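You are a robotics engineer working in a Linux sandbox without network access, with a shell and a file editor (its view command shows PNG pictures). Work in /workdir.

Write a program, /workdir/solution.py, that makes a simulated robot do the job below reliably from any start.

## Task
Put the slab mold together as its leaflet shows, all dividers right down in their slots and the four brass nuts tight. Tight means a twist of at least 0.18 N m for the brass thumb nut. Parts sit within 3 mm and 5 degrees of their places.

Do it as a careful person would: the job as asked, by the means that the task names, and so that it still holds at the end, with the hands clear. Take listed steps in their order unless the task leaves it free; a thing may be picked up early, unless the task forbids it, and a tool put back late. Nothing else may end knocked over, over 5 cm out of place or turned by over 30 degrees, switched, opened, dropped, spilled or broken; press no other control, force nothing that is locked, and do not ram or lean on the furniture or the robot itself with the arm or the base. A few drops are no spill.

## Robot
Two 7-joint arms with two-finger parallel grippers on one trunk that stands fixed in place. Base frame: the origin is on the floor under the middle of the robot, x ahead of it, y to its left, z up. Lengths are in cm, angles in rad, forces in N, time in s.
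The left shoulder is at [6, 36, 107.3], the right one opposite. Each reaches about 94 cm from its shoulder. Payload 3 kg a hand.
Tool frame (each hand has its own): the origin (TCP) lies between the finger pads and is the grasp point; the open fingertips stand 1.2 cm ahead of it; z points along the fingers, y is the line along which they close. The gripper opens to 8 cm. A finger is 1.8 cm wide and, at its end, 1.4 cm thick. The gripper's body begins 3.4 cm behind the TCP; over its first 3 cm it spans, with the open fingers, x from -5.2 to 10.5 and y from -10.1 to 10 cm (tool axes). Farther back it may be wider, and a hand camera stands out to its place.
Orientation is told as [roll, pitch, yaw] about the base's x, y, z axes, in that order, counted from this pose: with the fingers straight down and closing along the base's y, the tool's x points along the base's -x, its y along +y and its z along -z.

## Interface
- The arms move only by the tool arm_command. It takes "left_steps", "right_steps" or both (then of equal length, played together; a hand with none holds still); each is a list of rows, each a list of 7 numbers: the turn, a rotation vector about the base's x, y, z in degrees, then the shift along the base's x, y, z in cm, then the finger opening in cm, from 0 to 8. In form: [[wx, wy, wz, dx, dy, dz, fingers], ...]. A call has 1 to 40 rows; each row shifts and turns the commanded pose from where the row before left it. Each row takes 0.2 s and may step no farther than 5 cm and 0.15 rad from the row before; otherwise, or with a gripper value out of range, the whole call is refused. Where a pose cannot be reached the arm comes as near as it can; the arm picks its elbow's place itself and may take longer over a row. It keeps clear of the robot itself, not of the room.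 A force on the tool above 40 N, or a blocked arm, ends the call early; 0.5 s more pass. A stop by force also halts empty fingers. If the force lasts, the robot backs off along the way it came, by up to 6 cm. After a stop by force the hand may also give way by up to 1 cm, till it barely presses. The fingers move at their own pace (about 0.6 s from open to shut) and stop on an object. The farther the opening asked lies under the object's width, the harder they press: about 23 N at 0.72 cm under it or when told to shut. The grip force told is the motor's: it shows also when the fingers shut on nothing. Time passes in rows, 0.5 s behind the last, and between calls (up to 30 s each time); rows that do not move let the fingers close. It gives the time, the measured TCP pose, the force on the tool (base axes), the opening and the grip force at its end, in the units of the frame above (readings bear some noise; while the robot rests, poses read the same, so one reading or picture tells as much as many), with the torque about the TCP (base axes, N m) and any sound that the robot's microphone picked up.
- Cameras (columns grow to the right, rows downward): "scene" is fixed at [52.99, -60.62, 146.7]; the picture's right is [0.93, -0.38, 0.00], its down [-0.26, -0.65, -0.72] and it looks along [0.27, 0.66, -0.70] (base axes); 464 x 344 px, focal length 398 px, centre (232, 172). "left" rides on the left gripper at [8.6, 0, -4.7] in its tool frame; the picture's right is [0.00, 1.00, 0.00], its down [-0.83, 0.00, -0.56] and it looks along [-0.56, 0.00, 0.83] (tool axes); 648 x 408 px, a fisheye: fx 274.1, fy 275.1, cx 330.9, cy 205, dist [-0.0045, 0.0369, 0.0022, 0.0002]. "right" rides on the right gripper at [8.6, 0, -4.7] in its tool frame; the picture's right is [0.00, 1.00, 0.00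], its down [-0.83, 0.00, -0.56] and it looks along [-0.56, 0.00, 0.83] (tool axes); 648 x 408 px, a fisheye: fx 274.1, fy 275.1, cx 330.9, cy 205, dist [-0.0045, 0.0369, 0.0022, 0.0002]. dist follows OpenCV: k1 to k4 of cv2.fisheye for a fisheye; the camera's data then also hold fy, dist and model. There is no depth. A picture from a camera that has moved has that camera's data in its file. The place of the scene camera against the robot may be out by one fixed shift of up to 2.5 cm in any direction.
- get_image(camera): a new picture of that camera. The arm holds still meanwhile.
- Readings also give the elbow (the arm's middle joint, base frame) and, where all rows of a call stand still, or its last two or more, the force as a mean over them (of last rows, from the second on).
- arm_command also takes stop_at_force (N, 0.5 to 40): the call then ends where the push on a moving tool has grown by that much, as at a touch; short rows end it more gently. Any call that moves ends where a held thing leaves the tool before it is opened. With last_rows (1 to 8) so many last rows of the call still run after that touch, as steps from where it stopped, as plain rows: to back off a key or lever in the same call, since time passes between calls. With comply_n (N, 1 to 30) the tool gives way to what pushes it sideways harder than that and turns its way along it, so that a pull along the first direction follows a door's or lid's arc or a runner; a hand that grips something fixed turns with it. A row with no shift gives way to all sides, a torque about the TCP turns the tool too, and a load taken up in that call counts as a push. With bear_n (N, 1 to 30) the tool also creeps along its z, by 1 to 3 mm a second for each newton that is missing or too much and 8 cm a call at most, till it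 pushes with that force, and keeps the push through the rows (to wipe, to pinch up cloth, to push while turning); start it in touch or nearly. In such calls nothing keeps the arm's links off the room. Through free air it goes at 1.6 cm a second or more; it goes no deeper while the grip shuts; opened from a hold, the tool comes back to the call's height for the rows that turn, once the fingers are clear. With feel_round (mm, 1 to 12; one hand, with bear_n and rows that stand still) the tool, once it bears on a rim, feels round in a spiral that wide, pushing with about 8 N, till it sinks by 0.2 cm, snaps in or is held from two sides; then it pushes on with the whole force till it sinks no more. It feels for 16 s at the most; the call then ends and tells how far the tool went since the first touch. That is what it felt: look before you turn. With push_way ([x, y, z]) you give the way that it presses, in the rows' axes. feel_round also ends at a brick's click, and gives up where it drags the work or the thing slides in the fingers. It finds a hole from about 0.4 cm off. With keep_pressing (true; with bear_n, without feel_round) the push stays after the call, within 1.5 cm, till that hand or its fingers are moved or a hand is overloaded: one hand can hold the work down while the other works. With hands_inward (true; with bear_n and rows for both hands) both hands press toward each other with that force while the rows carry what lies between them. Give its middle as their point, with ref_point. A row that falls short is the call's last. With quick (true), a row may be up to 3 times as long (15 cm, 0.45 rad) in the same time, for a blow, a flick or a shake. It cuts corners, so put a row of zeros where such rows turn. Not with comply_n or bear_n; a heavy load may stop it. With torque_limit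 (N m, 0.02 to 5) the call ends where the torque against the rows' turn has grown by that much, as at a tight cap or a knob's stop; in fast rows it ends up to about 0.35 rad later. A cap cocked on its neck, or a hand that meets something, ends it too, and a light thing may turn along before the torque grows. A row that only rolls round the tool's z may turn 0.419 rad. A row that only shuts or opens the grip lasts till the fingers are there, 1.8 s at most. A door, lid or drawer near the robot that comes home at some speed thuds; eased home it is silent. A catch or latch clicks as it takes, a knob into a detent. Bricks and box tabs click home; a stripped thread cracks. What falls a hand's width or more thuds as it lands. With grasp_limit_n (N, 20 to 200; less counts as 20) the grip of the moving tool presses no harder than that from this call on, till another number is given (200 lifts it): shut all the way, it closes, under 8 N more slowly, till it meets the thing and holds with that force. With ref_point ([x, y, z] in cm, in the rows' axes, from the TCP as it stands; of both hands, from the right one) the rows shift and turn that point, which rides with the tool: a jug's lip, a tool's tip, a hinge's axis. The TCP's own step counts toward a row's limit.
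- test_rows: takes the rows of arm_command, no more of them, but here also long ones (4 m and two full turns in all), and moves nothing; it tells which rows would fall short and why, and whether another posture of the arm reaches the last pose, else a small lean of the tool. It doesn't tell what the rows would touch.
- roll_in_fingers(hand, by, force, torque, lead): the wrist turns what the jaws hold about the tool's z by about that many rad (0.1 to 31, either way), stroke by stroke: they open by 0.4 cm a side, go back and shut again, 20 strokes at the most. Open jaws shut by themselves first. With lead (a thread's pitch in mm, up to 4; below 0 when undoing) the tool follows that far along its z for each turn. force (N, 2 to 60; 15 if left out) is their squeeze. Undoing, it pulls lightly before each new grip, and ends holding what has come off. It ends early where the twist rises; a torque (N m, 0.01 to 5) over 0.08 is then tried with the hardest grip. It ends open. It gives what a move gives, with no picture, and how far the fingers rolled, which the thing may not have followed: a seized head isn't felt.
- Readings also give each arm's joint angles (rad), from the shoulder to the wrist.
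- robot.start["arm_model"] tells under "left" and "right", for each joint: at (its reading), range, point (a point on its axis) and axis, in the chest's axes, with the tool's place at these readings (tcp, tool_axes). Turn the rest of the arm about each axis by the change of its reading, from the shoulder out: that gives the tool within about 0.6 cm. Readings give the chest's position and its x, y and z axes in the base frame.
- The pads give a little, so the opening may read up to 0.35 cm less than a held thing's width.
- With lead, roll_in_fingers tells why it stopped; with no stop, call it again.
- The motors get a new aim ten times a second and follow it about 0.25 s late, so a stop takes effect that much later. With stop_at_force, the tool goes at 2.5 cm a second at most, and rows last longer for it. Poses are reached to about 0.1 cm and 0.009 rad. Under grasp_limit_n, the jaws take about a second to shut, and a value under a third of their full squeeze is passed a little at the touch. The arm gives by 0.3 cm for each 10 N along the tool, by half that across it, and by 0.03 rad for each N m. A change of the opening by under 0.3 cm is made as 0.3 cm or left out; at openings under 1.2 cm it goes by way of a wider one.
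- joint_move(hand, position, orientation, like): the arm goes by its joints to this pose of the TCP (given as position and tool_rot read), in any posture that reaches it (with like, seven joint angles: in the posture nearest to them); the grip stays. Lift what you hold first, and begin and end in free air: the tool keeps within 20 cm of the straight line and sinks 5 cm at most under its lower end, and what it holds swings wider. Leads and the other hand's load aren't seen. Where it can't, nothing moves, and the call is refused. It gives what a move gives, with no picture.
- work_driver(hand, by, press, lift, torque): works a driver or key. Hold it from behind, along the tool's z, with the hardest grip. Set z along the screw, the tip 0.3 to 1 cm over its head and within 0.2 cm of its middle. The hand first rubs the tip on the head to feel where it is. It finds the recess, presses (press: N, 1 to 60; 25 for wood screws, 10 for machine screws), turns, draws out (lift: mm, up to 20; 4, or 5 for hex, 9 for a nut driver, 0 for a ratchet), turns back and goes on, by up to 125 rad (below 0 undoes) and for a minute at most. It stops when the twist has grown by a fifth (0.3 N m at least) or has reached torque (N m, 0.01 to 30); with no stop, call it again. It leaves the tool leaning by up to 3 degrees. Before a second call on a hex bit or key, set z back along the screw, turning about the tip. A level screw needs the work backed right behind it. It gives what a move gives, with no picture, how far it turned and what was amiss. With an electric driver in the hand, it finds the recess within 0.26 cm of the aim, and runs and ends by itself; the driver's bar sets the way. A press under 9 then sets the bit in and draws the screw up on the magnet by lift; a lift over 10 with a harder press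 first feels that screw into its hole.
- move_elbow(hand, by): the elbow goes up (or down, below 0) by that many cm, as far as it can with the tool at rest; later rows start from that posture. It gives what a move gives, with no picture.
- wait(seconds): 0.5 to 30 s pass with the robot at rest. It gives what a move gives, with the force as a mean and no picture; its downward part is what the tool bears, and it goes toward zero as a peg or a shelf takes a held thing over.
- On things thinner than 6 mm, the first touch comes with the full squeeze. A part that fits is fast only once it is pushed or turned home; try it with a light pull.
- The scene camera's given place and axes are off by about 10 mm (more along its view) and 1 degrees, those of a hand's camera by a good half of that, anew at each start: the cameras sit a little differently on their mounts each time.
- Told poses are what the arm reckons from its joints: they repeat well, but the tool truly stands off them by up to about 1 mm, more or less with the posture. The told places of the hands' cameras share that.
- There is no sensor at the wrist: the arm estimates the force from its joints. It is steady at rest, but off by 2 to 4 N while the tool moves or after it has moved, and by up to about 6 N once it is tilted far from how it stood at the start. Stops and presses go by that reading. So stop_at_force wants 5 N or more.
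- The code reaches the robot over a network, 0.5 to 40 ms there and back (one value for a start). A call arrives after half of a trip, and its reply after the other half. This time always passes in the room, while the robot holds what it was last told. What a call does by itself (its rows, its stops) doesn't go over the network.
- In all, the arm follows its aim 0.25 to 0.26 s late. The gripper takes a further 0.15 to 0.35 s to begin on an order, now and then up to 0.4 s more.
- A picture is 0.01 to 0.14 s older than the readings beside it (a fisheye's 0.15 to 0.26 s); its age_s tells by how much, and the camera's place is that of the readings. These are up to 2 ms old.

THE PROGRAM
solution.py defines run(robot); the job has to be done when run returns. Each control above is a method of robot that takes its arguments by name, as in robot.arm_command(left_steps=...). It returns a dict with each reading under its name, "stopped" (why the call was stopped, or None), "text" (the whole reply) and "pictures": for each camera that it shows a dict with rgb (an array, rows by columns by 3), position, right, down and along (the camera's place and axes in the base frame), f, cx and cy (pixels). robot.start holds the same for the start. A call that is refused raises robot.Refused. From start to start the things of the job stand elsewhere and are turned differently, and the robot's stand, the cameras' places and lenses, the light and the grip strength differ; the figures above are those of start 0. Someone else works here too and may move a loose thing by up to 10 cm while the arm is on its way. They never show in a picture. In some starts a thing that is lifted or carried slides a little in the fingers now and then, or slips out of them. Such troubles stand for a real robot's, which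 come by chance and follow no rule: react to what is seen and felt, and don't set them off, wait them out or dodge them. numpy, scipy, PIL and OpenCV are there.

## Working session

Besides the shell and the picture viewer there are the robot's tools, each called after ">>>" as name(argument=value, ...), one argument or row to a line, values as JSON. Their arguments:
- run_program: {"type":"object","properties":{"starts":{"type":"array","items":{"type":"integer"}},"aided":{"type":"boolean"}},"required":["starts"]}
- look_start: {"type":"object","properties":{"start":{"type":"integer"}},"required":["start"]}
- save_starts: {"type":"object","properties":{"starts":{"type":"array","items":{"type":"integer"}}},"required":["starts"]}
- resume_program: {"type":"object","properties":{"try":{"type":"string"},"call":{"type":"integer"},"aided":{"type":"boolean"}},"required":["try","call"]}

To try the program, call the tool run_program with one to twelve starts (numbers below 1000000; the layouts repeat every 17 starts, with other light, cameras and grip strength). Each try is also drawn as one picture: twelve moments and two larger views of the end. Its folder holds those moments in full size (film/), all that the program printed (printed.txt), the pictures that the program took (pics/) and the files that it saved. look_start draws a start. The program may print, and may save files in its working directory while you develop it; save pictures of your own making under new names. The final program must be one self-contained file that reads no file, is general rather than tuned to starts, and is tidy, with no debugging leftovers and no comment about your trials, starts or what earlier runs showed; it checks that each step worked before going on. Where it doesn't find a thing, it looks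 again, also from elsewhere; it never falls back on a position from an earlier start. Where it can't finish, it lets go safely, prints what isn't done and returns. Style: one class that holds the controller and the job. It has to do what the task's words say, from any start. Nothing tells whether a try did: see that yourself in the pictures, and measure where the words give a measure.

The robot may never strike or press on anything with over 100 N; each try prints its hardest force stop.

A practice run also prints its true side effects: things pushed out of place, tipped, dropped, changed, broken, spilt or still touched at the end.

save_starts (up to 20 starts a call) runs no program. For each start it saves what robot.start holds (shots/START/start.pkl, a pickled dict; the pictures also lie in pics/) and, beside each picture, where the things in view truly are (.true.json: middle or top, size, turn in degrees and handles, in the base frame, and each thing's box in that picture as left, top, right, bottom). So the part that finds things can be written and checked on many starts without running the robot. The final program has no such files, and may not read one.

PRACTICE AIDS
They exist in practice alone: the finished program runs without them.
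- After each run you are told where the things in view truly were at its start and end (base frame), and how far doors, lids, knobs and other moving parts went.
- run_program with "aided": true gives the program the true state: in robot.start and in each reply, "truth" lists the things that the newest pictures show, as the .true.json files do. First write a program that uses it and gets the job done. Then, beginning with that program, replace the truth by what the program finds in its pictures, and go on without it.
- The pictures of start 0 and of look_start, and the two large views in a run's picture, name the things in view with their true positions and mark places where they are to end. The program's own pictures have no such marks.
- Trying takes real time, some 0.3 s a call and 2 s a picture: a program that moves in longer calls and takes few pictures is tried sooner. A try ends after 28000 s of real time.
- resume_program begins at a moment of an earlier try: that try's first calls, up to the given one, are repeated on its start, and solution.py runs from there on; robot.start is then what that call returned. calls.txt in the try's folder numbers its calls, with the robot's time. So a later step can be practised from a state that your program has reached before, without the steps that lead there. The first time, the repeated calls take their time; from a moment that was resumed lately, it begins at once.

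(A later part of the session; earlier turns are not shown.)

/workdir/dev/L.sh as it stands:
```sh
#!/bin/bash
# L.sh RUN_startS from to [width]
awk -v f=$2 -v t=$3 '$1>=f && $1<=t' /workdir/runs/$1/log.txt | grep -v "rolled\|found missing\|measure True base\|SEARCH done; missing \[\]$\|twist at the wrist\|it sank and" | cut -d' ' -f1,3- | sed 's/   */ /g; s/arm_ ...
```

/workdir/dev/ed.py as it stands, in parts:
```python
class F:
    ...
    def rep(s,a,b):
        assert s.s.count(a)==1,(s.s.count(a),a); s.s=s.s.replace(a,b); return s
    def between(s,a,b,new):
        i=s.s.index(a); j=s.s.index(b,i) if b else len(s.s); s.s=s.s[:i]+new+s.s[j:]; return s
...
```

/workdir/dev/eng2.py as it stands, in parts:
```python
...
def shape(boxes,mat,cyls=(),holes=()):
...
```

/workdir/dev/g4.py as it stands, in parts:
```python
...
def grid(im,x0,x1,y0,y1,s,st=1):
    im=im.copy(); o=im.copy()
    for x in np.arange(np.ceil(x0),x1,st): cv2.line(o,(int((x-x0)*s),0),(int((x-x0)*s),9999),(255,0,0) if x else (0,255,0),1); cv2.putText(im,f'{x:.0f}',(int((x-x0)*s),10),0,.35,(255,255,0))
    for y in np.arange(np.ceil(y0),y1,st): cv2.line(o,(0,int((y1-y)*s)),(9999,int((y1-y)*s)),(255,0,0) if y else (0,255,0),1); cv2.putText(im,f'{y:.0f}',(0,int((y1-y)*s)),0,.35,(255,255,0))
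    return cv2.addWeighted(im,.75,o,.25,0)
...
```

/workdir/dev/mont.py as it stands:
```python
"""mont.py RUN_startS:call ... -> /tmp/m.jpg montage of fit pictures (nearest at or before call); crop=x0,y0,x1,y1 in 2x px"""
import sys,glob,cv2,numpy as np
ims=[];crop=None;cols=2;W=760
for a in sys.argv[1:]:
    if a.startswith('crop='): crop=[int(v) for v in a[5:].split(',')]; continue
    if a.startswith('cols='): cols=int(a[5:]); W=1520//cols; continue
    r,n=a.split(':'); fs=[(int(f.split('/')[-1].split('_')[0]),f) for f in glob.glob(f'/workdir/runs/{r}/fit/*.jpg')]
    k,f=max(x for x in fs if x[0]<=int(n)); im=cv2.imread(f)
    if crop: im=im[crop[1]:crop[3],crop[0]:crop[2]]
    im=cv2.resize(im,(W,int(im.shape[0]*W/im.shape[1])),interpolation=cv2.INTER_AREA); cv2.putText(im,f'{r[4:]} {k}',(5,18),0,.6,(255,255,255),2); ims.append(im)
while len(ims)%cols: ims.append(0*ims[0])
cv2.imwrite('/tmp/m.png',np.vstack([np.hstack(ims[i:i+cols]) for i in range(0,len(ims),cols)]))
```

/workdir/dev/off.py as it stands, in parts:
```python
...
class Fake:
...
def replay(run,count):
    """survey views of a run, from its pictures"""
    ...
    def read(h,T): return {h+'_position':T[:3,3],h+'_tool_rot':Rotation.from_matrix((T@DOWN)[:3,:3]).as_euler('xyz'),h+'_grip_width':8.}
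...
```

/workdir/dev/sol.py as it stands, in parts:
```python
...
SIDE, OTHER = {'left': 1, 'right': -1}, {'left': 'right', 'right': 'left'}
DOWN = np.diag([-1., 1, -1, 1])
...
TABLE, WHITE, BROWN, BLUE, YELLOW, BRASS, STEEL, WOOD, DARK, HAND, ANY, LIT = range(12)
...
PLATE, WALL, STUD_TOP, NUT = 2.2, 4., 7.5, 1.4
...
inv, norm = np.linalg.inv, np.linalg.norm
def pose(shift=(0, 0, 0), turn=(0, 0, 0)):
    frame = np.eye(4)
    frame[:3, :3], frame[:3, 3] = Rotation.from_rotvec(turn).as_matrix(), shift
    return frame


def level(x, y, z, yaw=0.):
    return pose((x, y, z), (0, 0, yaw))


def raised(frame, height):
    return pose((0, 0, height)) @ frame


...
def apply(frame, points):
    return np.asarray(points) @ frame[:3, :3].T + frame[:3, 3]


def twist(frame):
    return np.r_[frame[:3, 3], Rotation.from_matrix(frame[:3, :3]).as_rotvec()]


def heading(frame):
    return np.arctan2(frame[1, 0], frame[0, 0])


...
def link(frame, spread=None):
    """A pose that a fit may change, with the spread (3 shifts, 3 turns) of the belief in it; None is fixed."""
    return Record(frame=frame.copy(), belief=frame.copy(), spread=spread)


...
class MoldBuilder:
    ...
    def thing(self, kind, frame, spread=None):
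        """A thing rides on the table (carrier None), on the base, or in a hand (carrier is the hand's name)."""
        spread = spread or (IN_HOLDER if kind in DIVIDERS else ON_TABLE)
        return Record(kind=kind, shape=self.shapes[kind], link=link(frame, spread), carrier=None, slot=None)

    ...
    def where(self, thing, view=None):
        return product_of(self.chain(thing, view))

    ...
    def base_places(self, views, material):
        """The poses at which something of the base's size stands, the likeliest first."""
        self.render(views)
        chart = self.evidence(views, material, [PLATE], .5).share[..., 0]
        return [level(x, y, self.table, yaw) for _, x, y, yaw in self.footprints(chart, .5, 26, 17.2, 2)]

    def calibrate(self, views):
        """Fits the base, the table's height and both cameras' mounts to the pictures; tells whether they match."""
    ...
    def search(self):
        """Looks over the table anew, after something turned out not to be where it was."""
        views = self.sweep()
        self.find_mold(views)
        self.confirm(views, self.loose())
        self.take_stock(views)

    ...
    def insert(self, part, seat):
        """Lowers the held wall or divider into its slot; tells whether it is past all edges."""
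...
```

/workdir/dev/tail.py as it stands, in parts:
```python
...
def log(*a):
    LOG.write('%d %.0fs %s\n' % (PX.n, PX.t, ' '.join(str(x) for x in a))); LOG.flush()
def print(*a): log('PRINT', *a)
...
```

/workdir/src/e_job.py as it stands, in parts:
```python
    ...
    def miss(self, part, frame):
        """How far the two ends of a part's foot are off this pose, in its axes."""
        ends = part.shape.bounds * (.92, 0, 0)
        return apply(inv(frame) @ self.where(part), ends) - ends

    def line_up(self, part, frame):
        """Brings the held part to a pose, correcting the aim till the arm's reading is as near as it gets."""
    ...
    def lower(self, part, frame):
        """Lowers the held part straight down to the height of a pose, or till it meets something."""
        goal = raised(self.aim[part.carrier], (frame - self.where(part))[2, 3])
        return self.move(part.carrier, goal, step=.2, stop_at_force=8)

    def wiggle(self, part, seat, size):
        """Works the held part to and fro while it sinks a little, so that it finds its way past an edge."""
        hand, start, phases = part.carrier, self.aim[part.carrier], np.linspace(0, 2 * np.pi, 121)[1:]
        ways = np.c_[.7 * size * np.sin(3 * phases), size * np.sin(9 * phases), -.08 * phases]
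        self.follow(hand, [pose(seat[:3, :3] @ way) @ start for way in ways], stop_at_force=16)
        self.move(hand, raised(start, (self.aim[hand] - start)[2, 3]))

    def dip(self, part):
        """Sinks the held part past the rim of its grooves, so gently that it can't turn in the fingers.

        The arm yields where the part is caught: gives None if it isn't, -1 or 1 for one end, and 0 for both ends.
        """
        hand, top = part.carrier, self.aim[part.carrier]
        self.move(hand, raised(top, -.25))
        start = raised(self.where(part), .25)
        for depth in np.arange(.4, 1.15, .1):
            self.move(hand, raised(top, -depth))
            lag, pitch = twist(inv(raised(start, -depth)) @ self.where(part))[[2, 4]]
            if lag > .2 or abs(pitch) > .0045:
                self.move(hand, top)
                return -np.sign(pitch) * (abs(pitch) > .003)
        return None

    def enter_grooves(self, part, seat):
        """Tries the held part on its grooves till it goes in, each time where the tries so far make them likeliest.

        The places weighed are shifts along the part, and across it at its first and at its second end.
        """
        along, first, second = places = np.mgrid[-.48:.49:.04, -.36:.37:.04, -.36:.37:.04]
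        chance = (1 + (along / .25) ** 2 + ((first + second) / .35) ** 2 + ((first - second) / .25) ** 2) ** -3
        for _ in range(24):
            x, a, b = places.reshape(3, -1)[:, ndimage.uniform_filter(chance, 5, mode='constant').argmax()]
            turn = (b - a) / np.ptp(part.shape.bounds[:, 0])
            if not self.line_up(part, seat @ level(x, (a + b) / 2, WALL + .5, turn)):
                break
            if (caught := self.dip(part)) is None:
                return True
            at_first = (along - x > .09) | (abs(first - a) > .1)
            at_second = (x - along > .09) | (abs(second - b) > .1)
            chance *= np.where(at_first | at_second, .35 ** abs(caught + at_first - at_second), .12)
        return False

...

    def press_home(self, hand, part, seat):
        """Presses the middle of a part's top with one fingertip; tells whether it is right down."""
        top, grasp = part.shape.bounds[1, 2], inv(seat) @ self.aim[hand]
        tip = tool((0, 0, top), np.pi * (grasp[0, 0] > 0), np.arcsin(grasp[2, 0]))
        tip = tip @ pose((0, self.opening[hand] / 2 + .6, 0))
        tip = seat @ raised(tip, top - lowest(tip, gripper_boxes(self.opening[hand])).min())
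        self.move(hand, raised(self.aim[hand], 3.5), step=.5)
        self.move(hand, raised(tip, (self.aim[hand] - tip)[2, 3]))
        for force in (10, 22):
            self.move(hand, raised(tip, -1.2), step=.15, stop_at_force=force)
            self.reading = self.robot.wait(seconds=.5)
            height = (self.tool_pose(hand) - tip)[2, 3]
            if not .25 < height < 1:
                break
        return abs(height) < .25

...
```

```bash
cd /workdir && cat dev/off.py; ls dev; ls runs/026_start84/pics | head -8; ls runs/024_start84/pics | sed -n 1,12p; ls runs/024_start84/pics | wc -l; cat runs/026_start84/pics/$(ls runs/026_start84/pics | grep "right.json" | tail -1) | head -c 900
```

```text
"""offline helpers: load the solution's class and feed it recorded views"""
import sys,glob,pickle,time,json
import numpy as np, cv2
sys.path.insert(0,'/workdir/dev')
np.set_printoptions(precision=2,suppress=True,linewidth=160)
src=''.join(open(f).read() for f in sorted(glob.glob('/workdir/src/[a-y]_*.py')))
if open('/workdir/dev/sol.py').read()!=src:
    import os; open('/tmp/sol%d'%os.getpid(),'w').write(src); os.system('cp /tmp/sol%d /workdir/dev/.s%d; mv /workdir/dev/.s%d /workdir/dev/sol.py'%((os.getpid(),)*3))
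from sol import *
import sol
from lay import layout
class Fake:
    def __init__(s,start): s.start=pickle.load(open(f'/workdir/shots/{start}/start.pkl','rb'))
    def wait(s,seconds): return s.d['read']
    def get_image(s,camera): return {'pictures':{camera:s.d['pic']}}
def survey(start):
    r=Fake(start); m=MoldBuilder(r); V=[]
    for d in pickle.load(open(f'/workdir/runs/007_start{start}/D.pkl','rb')): r.d=d; V.append(m.look(d['hand'],ARM_SPREAD))
    return m,V
def draw(view,measured,sc=2):
    im=cv2.resize(np.uint8(view.image.clip(0,255)),None,fx=sc,fy=sc,interpolation=cv2.INTER_CUBIC)
    for e in measured:
        if e.view is view:
            for u,r,w in zip(e.found-e.across*e.miss[:,None],e.miss,e.weight):
                x,y=np.int32((u+.5)*sc)
                if 0<=x<im.shape[1] and 0<=y<im.shape[0]: im[y,x]=(0,0,255) if w<.2 else (0,255,0) if abs(r)<1 else (255,0,0)
    return im
def save(im,name='a'): cv2.imwrite(f'/workdir/v/{name}.png',im[:,:,::-1] if im.ndim==3 else im)
STARTS=[0,1,3,4,6,8,9,10,12,13,14,16]
def shot_of(f):
    d=json.load(open(f)); d={k:np.array(v) if isinstance(v,list) else v for k,v in d.items()}
    d['rgb']=cv2.imread(f[:-5]+'.png')[:,:,::-1].copy(); return d
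def replay(run,count):
    """survey views of a run, from its pictures"""
    r=Fake(0); st=r.start
    mount={h:inv(pose(st[h+'_position'],Rotation.from_euler('xyz',st[h+'_tool_rot']).as_rotvec())@DOWN)@told_camera(st['pictures'][h]) for h in SIDE}
    def read(h,T): return {h+'_position':T[:3,3],h+'_tool_rot':Rotation.from_matrix((T@DOWN)[:3,:3]).as_euler('xyz'),h+'_grip_width':8.}
    for h in SIDE:
        st['pictures'][h]=shot_of(f'/workdir/runs/{run}/pics/000_{h}.json'); st.update(read(h,told_camera(st['pictures'][h])@inv(mount[h])))
    m=MoldBuilder(r); V=[]
    for f in sorted(glob.glob(f'/workdir/runs/{run}/pics/*.json'),key=lambda f:int(f.split('/')[-1].split('_')[0]))[3:3+count]:
        h=f[:-5].split('_')[-1]; o='left' if h=='right' else 'right'; s=shot_of(f)
        r.d={'pic':s,'read':{**read(h,told_camera(s)@inv(mount[h])),**read(o,tool((62,46*SIDE[o],98),0))}}
        V.append(m.look(h,ARM_SPREAD))
    return m,V
K0.pkl
L.sh
W0.pkl
W1.pkl
W10.pkl
W11.pkl
W12.pkl
W13.pkl
W14.pkl
W15.pkl
W16.pkl
W2.pkl
W3.pkl
W4.pkl
W5.pkl
W6.pkl
W7.pkl
W8.pkl
W9.pkl
basic.py
build.py
c1.py
dumps.py
ed.py
eng.py
eng2.py
fit.pkl
g0.pkl
g1.pkl
g1.py
g10.pkl
g12.pkl
g13.pkl
g14.pkl
g16.pkl
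g2.py
g3.pkl
g3.py
g4.pkl
g4.py
g6.pkl
g8.pkl
g9.pkl
ins.py
ins2.py
lay.py
lg.sh
lg2.sh
lg3.sh
lib.py
mont.py
off.py
sol.py
t_cal.py
t_cal2.py
t_draw.py
t_edge.py
t_find.py
t_held.py
t_map.py
t_meas.py
t_mold.py
t_moved.py
t_plan.py
t_round.py
t_stray.py
t_stuck.py
t_tip.py
t_track.py
t_why.py
t_world.py
tail.py
w0.pkl
w1.pkl
w10.pkl
w12.pkl
w13.pkl
w14.pkl
w16.pkl
w3.pkl
w4.pkl
w6.pkl
w8.pkl
w9.pkl
x_nut.py
1000_right.json
1000_right.png
1003_right.json
1003_right.png
1006_right.json
1006_right.png
1009_right.json
1009_right.png
000_left.json
000_left.png
000_right.json
000_right.png
000_scene.json
000_scene.png
007_right.json
007_right.png
010_right.json
010_right.png
014_right.json
014_right.png
544
{"position": [73.19, -3.33, 86.92], "right": [-1.0, 0.0042, 0.0042], "down": [0.0058, 0.8277, 0.5611], "along": [-0.0011, 0.5611, -0.8277], "f": 274.1, "cx": 330.9, "cy": 205.0, "fy": 275.1, "dist": [-0.0045, 0.0369, 0.0022, 0.0002], "model": "fisheye", "age_s": 0.23}
```

```bash
cd /workdir && export OMP_NUM_THREADS=1; cat > /tmp/cal.py <<'E'
import sys; sys.path.insert(0,'/workdir/dev')
from off import *
def fm(a): return '[' + ' '.join('%5.2f' % x for x in np.ravel(a)) + ']'
for run in sys.argv[1:]:
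    n=int(open(f'/workdir/runs/{run}/log.txt').readline().split()[0])
    calls=[l.split() for l in open(f'/workdir/runs/{run}/calls.txt')]
    cnt=sum(c[-1]=='get_image' and int(c[0])<=n for c in calls if c[0].isdigit())
    res={}
    for mode in ('plain','offset'):
        m,V=replay(run,cnt)
        off={h:link(pose((70,7,80)),(.1,.1,.1,.001,.001,.001)) for h in SIDE}
        if mode=='offset':
            back=link(pose((-70,-7,-80)))
            m.camera_chain=lambda view:[off[view.hand],back,view.arms[view.hand],m.mount[view.hand]]
            m.scene=lambda view,things:[(t.shape,m.where(t,view)) for t in things]+[(view.grippers[h],off[h].frame@back.frame@view.arms[h].frame) for h in SIDE]
        m.base=m.thing('base',m.base_places(V[:-8],WHITE)[0]); ok=m.calibrate(V)
        res[mode]={h:m.mount[h].frame for h in SIDE}
        print(run,mode,ok,'%.2f'%m.base.match,fm(m.where(m.base)[:3,3]),*[h[0]+fm(twist(inv(m.mount[h].belief)@m.mount[h].frame)*[1,1,1,57,57,57])+' off'+fm(twist(inv(off[h].belief)@off[h].frame)[:3]) for h in SIDE])
        if mode=='plain' and len(sys.argv)<3:
            for v in V:
                d=v.arms[v.hand].frame[:3,3]-v.arms[v.hand].belief[:3,3]
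                if norm(d)>0: print('   ',v.hand,fm(v.arms[v.hand].frame[:3,3]),'yaw %.0f'%np.degrees(heading(v.arms[v.hand].frame@DOWN)),fm(d))
    for h in SIDE:
        D=res['offset'][h]@inv(res['plain'][h]); print('    shift of points in tool frame',h,'near',fm(apply(D,(5,0,0))-(5,0,0)),'far',fm(apply(D,(0,0,12))-(0,0,12)),flush=True)
E
time python /tmp/cal.py 024_start84
```

```text
024_start84 plain True 0.87 [80.02  7.03 73.97] l[-0.03  0.05  1.18 -0.54 -0.67  0.37] off[ 0.00  0.00  0.00] r[-0.22  0.19 -0.14  0.42  0.21 -0.14] off[ 0.00  0.00  0.00]
    right [62.85 -14.98 93.97] yaw -168 [ 0.01  0.03 -0.01]
    right [62.85 -4.01 94.02] yaw -159 [-0.01  0.00  0.00]
    right [62.93  7.01 94.01] yaw -151 [-0.00  0.03  0.02]
    right [79.97  6.98 94.01] yaw -158 [ 0.08  0.02  0.05]
    right [79.87 -4.04 94.02] yaw -164 [ 0.03 -0.00  0.03]
    right [79.84 -15.05 94.01] yaw -172 [-0.02 -0.02  0.03]
    left [62.94 20.09 94.02] yaw 172 [-0.03  0.05  0.02]
    left [62.93  7.02 94.00] yaw 161 [-0.08 -0.01 -0.04]
    left [79.90  6.98 93.97] yaw 167 [-0.04 -0.05 -0.04]
    left [80.00 20.02 94.06] yaw 176 [ 0.01 -0.02  0.02]
    left [74.40 11.53 90.97] yaw -90 [-0.07 -0.02  0.01]
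    left [72.56 11.42 90.98] yaw -0 [-0.05 -0.03 -0.02]
    left [68.49 11.51 91.00] yaw -0 [-0.05  0.01 -0.00]
    left [72.38 11.61 91.03] yaw 60 [-0.05 -0.05 -0.02]
    right [74.35  0.22 90.97] yaw 90 [ 0.04  0.01  0.01]
    right [72.50  0.21 90.93] yaw 0 [ 0.09  0.01 -0.04]
    right [68.57  0.24 90.96] yaw 0 [ 0.10 -0.00 -0.01]
    right [72.55  0.16 90.93] yaw -60 [ 0.04  0.05  0.00]
024_start84 offset True 0.87 [80.01  7.04 74.00] l[-0.06  0.06  1.16 -0.53 -0.60  0.22] off[-0.07 -0.02 -0.00] r[-0.24  0.22 -0.18  0.41  0.25 -0.26] off[ 0.07  0.02  0.01]
    shift of points in tool frame left near [ 0.01 -0.02 -0.02] far [ 0.01 -0.02 -0.02]
    shift of points in tool frame right near [-0.00 -0.02 -0.04] far [-0.00 -0.01 -0.04]
real	0m6.575s
user	0m6.280s
sys	0m0.185s
```

```bash
cd /workdir && export OMP_NUM_THREADS=1 && cat > /tmp/peck2.py <<'E'
import numpy as np
from scipy import ndimage
rng=np.random.default_rng(0)
def world(err,x,a,b,stud,bias):
    n=rng.normal(0,.025,3); win=(.13,.13) if stud else (.09,.11)
    fits=[((abs if stud else lambda v:e*v)(x+n[0]-err[0])<win[0]) and abs(y+k-t)<win[1] for e,y,k,t in ((-1,a,n[1],err[1]),(1,b,n[2],err[2]))]
    if rng.random()<.07: return rng.choice([-1,1])
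    if all(fits): return None
    if rng.random()<.25: return 0
    if not any(fits): return bias
    return -1 if not fits[0] else 1
def new2(err,stud,free=.12,soft=.35,sx=.25,sy=.35,sd=.25,two=True):
    along,first,second=grid=np.mgrid[-.48:.49:.04,-.36:.37:.04,-.36:.37:.04]; bias=rng.choice([-1,0,1])
    chance=(1+(along/sx)**2+((first+second)/sy)**2+((first-second)/sd)**2)**-3
    for k in range(25):
        x,a,b=grid.reshape(3,-1)[:,ndimage.uniform_filter(chance,5,mode='constant').argmax()]
        c=world(err,x,a,b,stud,bias)
        if c is None: return k+1
        be=[abs(along-x)]*2 if stud and two else (along-x,x-along)
        A,B=((l>.09)|(abs(y)>.1) for l,y in zip(be,(first-a,second-b)))
        chance*=np.where(A|B,soft**abs(1*B-A-c),free)
    return 99
cases={'x.22':(.22,-.08,-.08),'x.3':(.3,0,0),'x.35y.1':(.35,.1,.1),'y.2':(0,.2,.2),'yaw':(0,.15,-.1),'x.2y.2':(.2,.2,.15),'y.28':(.05,.28,.25)}
for stud in (0,1):
  for name,k in (('cur',{}),('soft.6',dict(soft=.6)),('sd.15',dict(soft=.5,sd=.15,sx=.3)),('sd.12',dict(soft=.5,sd=.12,sx=.3,free=.1)),('onesided',dict(soft=.5,sd=.15,sx=.3,two=False)))[:4+stud]:
    out=[]
    for n,e in cases.items():
        r=np.array([new2(np.array(e),stud,**k) for _ in range(90)]); out.append('%s %.1f/%d%%'%(n,np.mean(np.minimum(r,25)),100*np.mean(r>24)))
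    print(stud,name,*out,sep=' | ',flush=True)
E
python /tmp/peck2.py; grep -h "measure True \(blue\|yellow\|short\)\[right\]" runs/022_start74/log.txt | head -3 | cut -c1-100
```

```text
0 | cur | x.22 7.3/1% | x.3 9.5/3% | x.35y.1 13.2/10% | y.2 8.8/2% | yaw 6.6/5% | x.2y.2 11.8/12% | y.28 14.6/15%
0 | soft.6 | x.22 6.9/4% | x.3 8.3/2% | x.35y.1 13.6/13% | y.2 10.3/8% | yaw 8.4/3% | x.2y.2 11.1/7% | y.28 16.0/22%
0 | sd.15 | x.22 4.3/0% | x.3 6.1/1% | x.35y.1 10.9/5% | y.2 9.1/1% | yaw 12.2/4% | x.2y.2 10.2/1% | y.28 15.5/13%
0 | sd.12 | x.22 3.9/0% | x.3 6.8/5% | x.35y.1 9.3/4% | y.2 7.7/2% | yaw 14.8/10% | x.2y.2 9.8/1% | y.28 14.2/2%
1 | cur | x.22 9.1/20% | x.3 12.7/30% | x.35y.1 19.1/51% | y.2 11.0/20% | yaw 5.4/6% | x.2y.2 14.7/32% | y.28 15.2/26%
1 | soft.6 | x.22 5.3/0% | x.3 11.7/8% | x.35y.1 19.0/37% | y.2 7.7/2% | yaw 5.3/0% | x.2y.2 11.8/7% | y.28 16.0/12%
1 | sd.15 | x.22 4.2/0% | x.3 8.3/4% | x.35y.1 13.6/12% | y.2 8.4/4% | yaw 8.0/5% | x.2y.2 11.3/8% | y.28 16.8/28%
1 | sd.12 | x.22 4.4/0% | x.3 6.2/0% | x.35y.1 11.2/0% | y.2 6.0/0% | yaw 10.0/7% | x.2y.2 8.5/1% | y.28 16.0/15%
1 | onesided | x.22 10.1/27% | x.3 12.5/34% | x.35y.1 16.1/36% | y.2 9.6/20% | yaw 11.2/25% | x.2y.2 13.0/31% | y.28 18.3/53%
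396 587s   measure True blue[right] m0.79 n285 [-0.06 0.10 -0.04 -0.08 -0.02 0.26]
401 594s   measure True blue[right] m0.68 n285 [-0.04 0.10 -0.06 -0.12 0.08 0.26]
446 656s   measure True blue[right] m0.80 n281 [-0.13 0.10 -0.01 -0.08 -0.20 0.25]
```

```bash
cd /workdir && export OMP_NUM_THREADS=1 && python - <<'E'
import sys; sys.path.insert(0,'dev')
from ed import F
with F('src/e_job.py') as f:
    f.rep('''        """Sinks the held part past the rim of its grooves, so gently that it can't turn in the fingers.''',
          '''        """Sinks the held part past the top of its studs or grooves, so gently that it can't turn in the fingers.''')
    f.between('    def enter_grooves(self, part, seat):','    def press_home','''    def enter(self, part, seat):
        """Tries the held part on its slot till it goes in, each time where the tries so far make that likeliest.

        The places weighed are shifts along the part, and across it at its first and at its second end.
        """
        along, first, second = places = np.mgrid[-.48:.49:.04, -.36:.37:.04, -.36:.37:.04]
        chance = (1 + (along / .3) ** 2 + ((first + second) / .35) ** 2 + ((first - second) / .13) ** 2) ** -3
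        on_studs, length = part.kind == 'long', np.ptp(part.shape.bounds[:, 0])
        height = (STUD_TOP - PLATE if on_studs else WALL) + .5
        for _ in range(24):
            x, a, b = places.reshape(3, -1)[:, ndimage.uniform_filter(chance, 5, mode='constant').argmax()]
            if not self.line_up(part, seat @ level(x, (a + b) / 2, height, (b - a) / length)):
                break
            if (caught := self.dip(part)) is None:
                return True
            beyond = [abs(along - x)] * 2 if on_studs else (along - x, x - along)
            at_first = (beyond[0] > .09) | (abs(first - a) > .1)
            at_second = (beyond[1] > .09) | (abs(second - b) > .1)
            chance *= np.where(at_first | at_second, .5 ** abs(caught + at_first - at_second), .1)
        return False

    def insert(self, part, seat):
        """Lowers the held wall or divider into its slot; tells whether it is past all edges."""
        for size in (.18, .27, .36, 0) if self.enter(part, seat) else ():
            self.lower(part, raised(seat, -.2))
            if self.miss(part, seat)[:, 2].mean() < (.9 if size else 1.5):
                return True
            if size:
                self.wiggle(part, seat, size)
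        return False

''')
E
grep -n "enter_grooves" -r src dev/tail.py; dev/L.sh 024_start77 1330 1440 150 | head -50;  dev/L.sh 024_start82 110 135 150
```

```text
1343 approach nut left cost 1.9 open 3.4 at [79.90 33.88 75.62]
1349 measure True nut[T] m0.92 n102 [79.96 33.80 73.89 0.27 0.04 1.98]
1354 measure True nut[T] m0.40 n116 [79.90 33.93 74.11 -0.32 0.07 -1.32]
1356 grip left 0.0 2.44 44.3 z 1.72
1360 measure True nut[left] m0.48 n77 [-0.02 0.05 -0.05 0.00 0.15 -0.00]
1365 measure True nut[left] m0.71 n63 [-0.32 0.07 0.06 0.00 0.13 -0.00]
1365 UNSTEADY nut 2.44
1365 REGRIP
1365 set down nut [74.00 26.00 73.99]
1371 grip left 3.5 3.55 0.2 z 1.70
1374 measure True nut[T] m0.54 n119 [74.08 26.08 74.04 0.34 0.02 -9.10]
1376 grip left 0.0 2.46 45.0 z 1.65
1380 measure True nut[left] m0.47 n76 [0.13 0.07 -0.09 0.00 0.09 0.00]
1391 measure True nut[left] m0.63 n61 [0.03 0.06 -0.04 -0.02 -0.00 0.01]
1403 lined up True [0.02 0.03 -0.01 0.02 0.04 -0.01]
1404 lowered False [0.03 0.06 1.22 0.03 0.07 1.22] h 4.14 F [1.0, 0.1, -0.2]
1406 TEXT the left tool went since the first touch: [-0.15, -0.32, -0.71]
1406 INSERT nut True 0 [0.17 -0.26 0.50]
1423 TIGHT True
1427 measure True nut[B] m0.75 n95 [11.11 -6.77 6.08 0.31 -1.04 -135.11]
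1428 === STEP 14 nut 4
1428 approach nut left cost 3.7 open 3.4 lean-15 at [87.31 40.28 75.81]
1432 measure True nut[T] m0.90 n104 [87.54 40.29 73.86 0.11 0.07 2.43]
1437 measure False nut[T] m0.19 n110 [87.54 40.29 73.86 0.11 0.07 2.43]
1437 PRINT Trying again: a nut is not where it was
110 approach long left cost 3.1 open 2.7 at [78.21 25.34 77.42]
116 measure True long[T] m0.92 n397 [78.20 25.35 73.91 0.01 0.07 1.11]
121 measure False long[T] m0.28 n243 [78.20 25.35 73.91 0.01 0.07 1.11]
123 grip left 0.0 1.76 27.8 z 3.67
127 measure True long[left] m0.67 n165 [0.09 0.02 0.04 0.01 -0.13 -0.20]
132 measure False long[left] m0.28 n193 [0.09 0.02 0.04 0.01 -0.13 -0.20]
132 UNSTEADY long 1.76
132 REGRIP
132 set down long [66.00 0.00 73.83]
```

```bash
cd /workdir && python - <<'E'
import glob,re
for f in sorted(glob.glob('runs/02[24]_start*/log.txt')):
    L=open(f).read().split('\n')
    for i,l in enumerate(L):
        if 'not where it was' in l or 'is blocked' in l:
            j=max([k for k in range(i) if ' approach ' in L[k]] or [0])
            ms=[re.search(r'measure (\w)\w+ (\w+)\[\w+\] (m\S+ n\d+)',x) for x in L[j:i] if 'measure' in x]
            nxt=[x for x in L[i:] if ' approach ' in x][:1]
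            print(f[5:16],l.split()[0],l.split('again: ')[1][:34],L[j].split('at ')[-1],[' '.join(m.groups()[::2]) for m in ms][-3:],'->',nxt[0].split('at ')[-1] if nxt else '')
E
python dev/mont.py cols=3 crop=300,250,1000,816 024_start77:{1437,1354,1374} 024_start82:{121,132,896}
```

```text
022_start64 656 a cross divider is not where it wa [70.00 -20.00 79.03] ['T m0.81 n1222', 'T m0.30 n374', 'F m0.07 n393'] -> [84.28 -25.33 79.67]
022_start64 961 a cross divider is not where it wa [64.00 -13.20 75.25] ['T m0.89 n801', 'T m0.97 n290', 'F m0.01 n300'] -> [71.31 -15.06 75.28]Traceback (most recent call last):
  File "<stdin>", line 9, in <module>
IndexError: list index out of range
```

View /tmp/m.png

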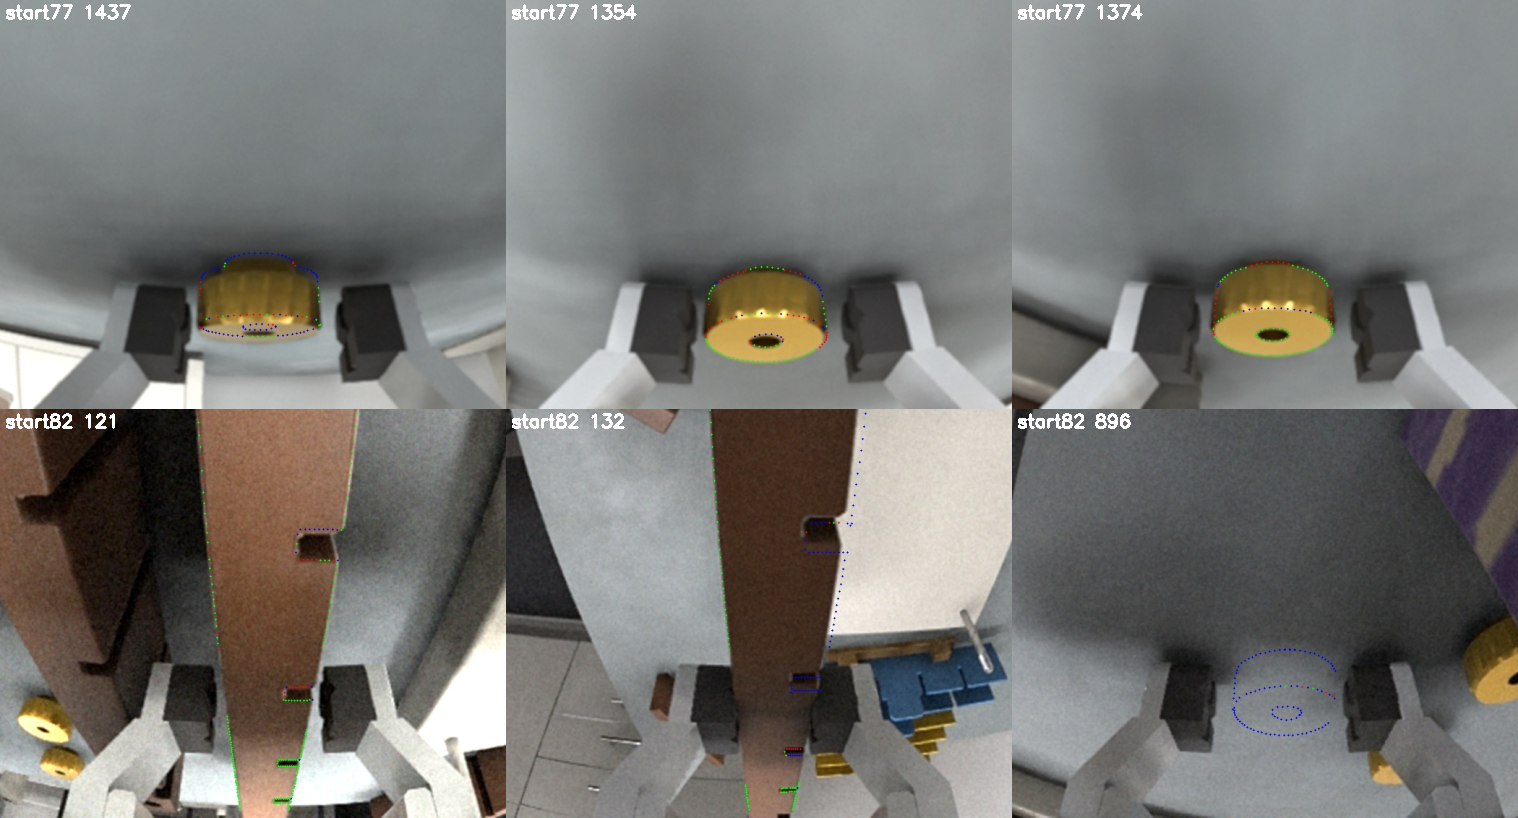

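```bash
cd /workdir && ls && wc -l src/*.py && awk 'length>120{print FILENAME": "FNR}' src/*.py; cat dev/build.py; cat src/z_run.py
```

```text
dev
pics
runs
shots
solution.py
src
src_v1
src_v2
src_v2b
src_v3
src_v4
src_v5
src_v6
start0
v
   323 src/a_head.py
   293 src/b_see.py
   246 src/c_find.py
   325 src/d_move.py
   544 src/e_job.py
    22 src/z_run.py
  1753 total
"""build.py [key=value ...]: solution.py = src + dev tail; 'final' builds the clean program"""
import sys,glob,os
src=''.join(open(f).read() for f in sorted(glob.glob('/workdir/src/[a-y]_*.py')))
open('/workdir/dev/sol.py','w').write(src)
if sys.argv[1:]==['final']: out=src+open('/workdir/src/z_run.py').read()
else:
    cfg={}
    for a in sys.argv[1:]:
        k,v=a.split('='); cfg[k]=int(v) if v.lstrip('-').isdigit() else v
    if 'resume' in cfg:
        r,k=cfg['resume'].split(':'); cfg['resume']=f'/workdir/runs/{r}/ck{k}.pkl'
        import pickle; print('resume try',r,'call',pickle.load(open(cfg['resume'],'rb'))['_call'])
    extra=open(cfg['extra']).read() if 'extra' in cfg else ''
    out=src+open('/workdir/dev/tail.py').read().replace('#CFG#',repr(cfg)).replace('#EXTRA#',extra)
compile(out,'solution.py','exec'); open('/workdir/solution.py','w').write(out)

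    def work(self):
        """Does the job. Where it can't go on, it frees the hands and prints what is left."""
        if not any(self.survey() for _ in range(3)):
            print('Not done: nothing is put together, as the base is not to be seen.')
            return
        steps = list(self.steps())
        try:
            while steps:
                self.persist(steps[0][1])
                steps.pop(0)
            print('The mold is put together and its nuts are tight.')
        except (RuntimeError, self.robot.Refused) as reason:
            print(f'Not done ({reason}):', ', '.join(name for name, _ in steps))
            with suppress(RuntimeError, self.robot.Refused):
                self.free_hands()
        with suppress(InterruptedError):
            self.park(*SIDE)


def run(robot):
    MoldBuilder(robot).work()
```

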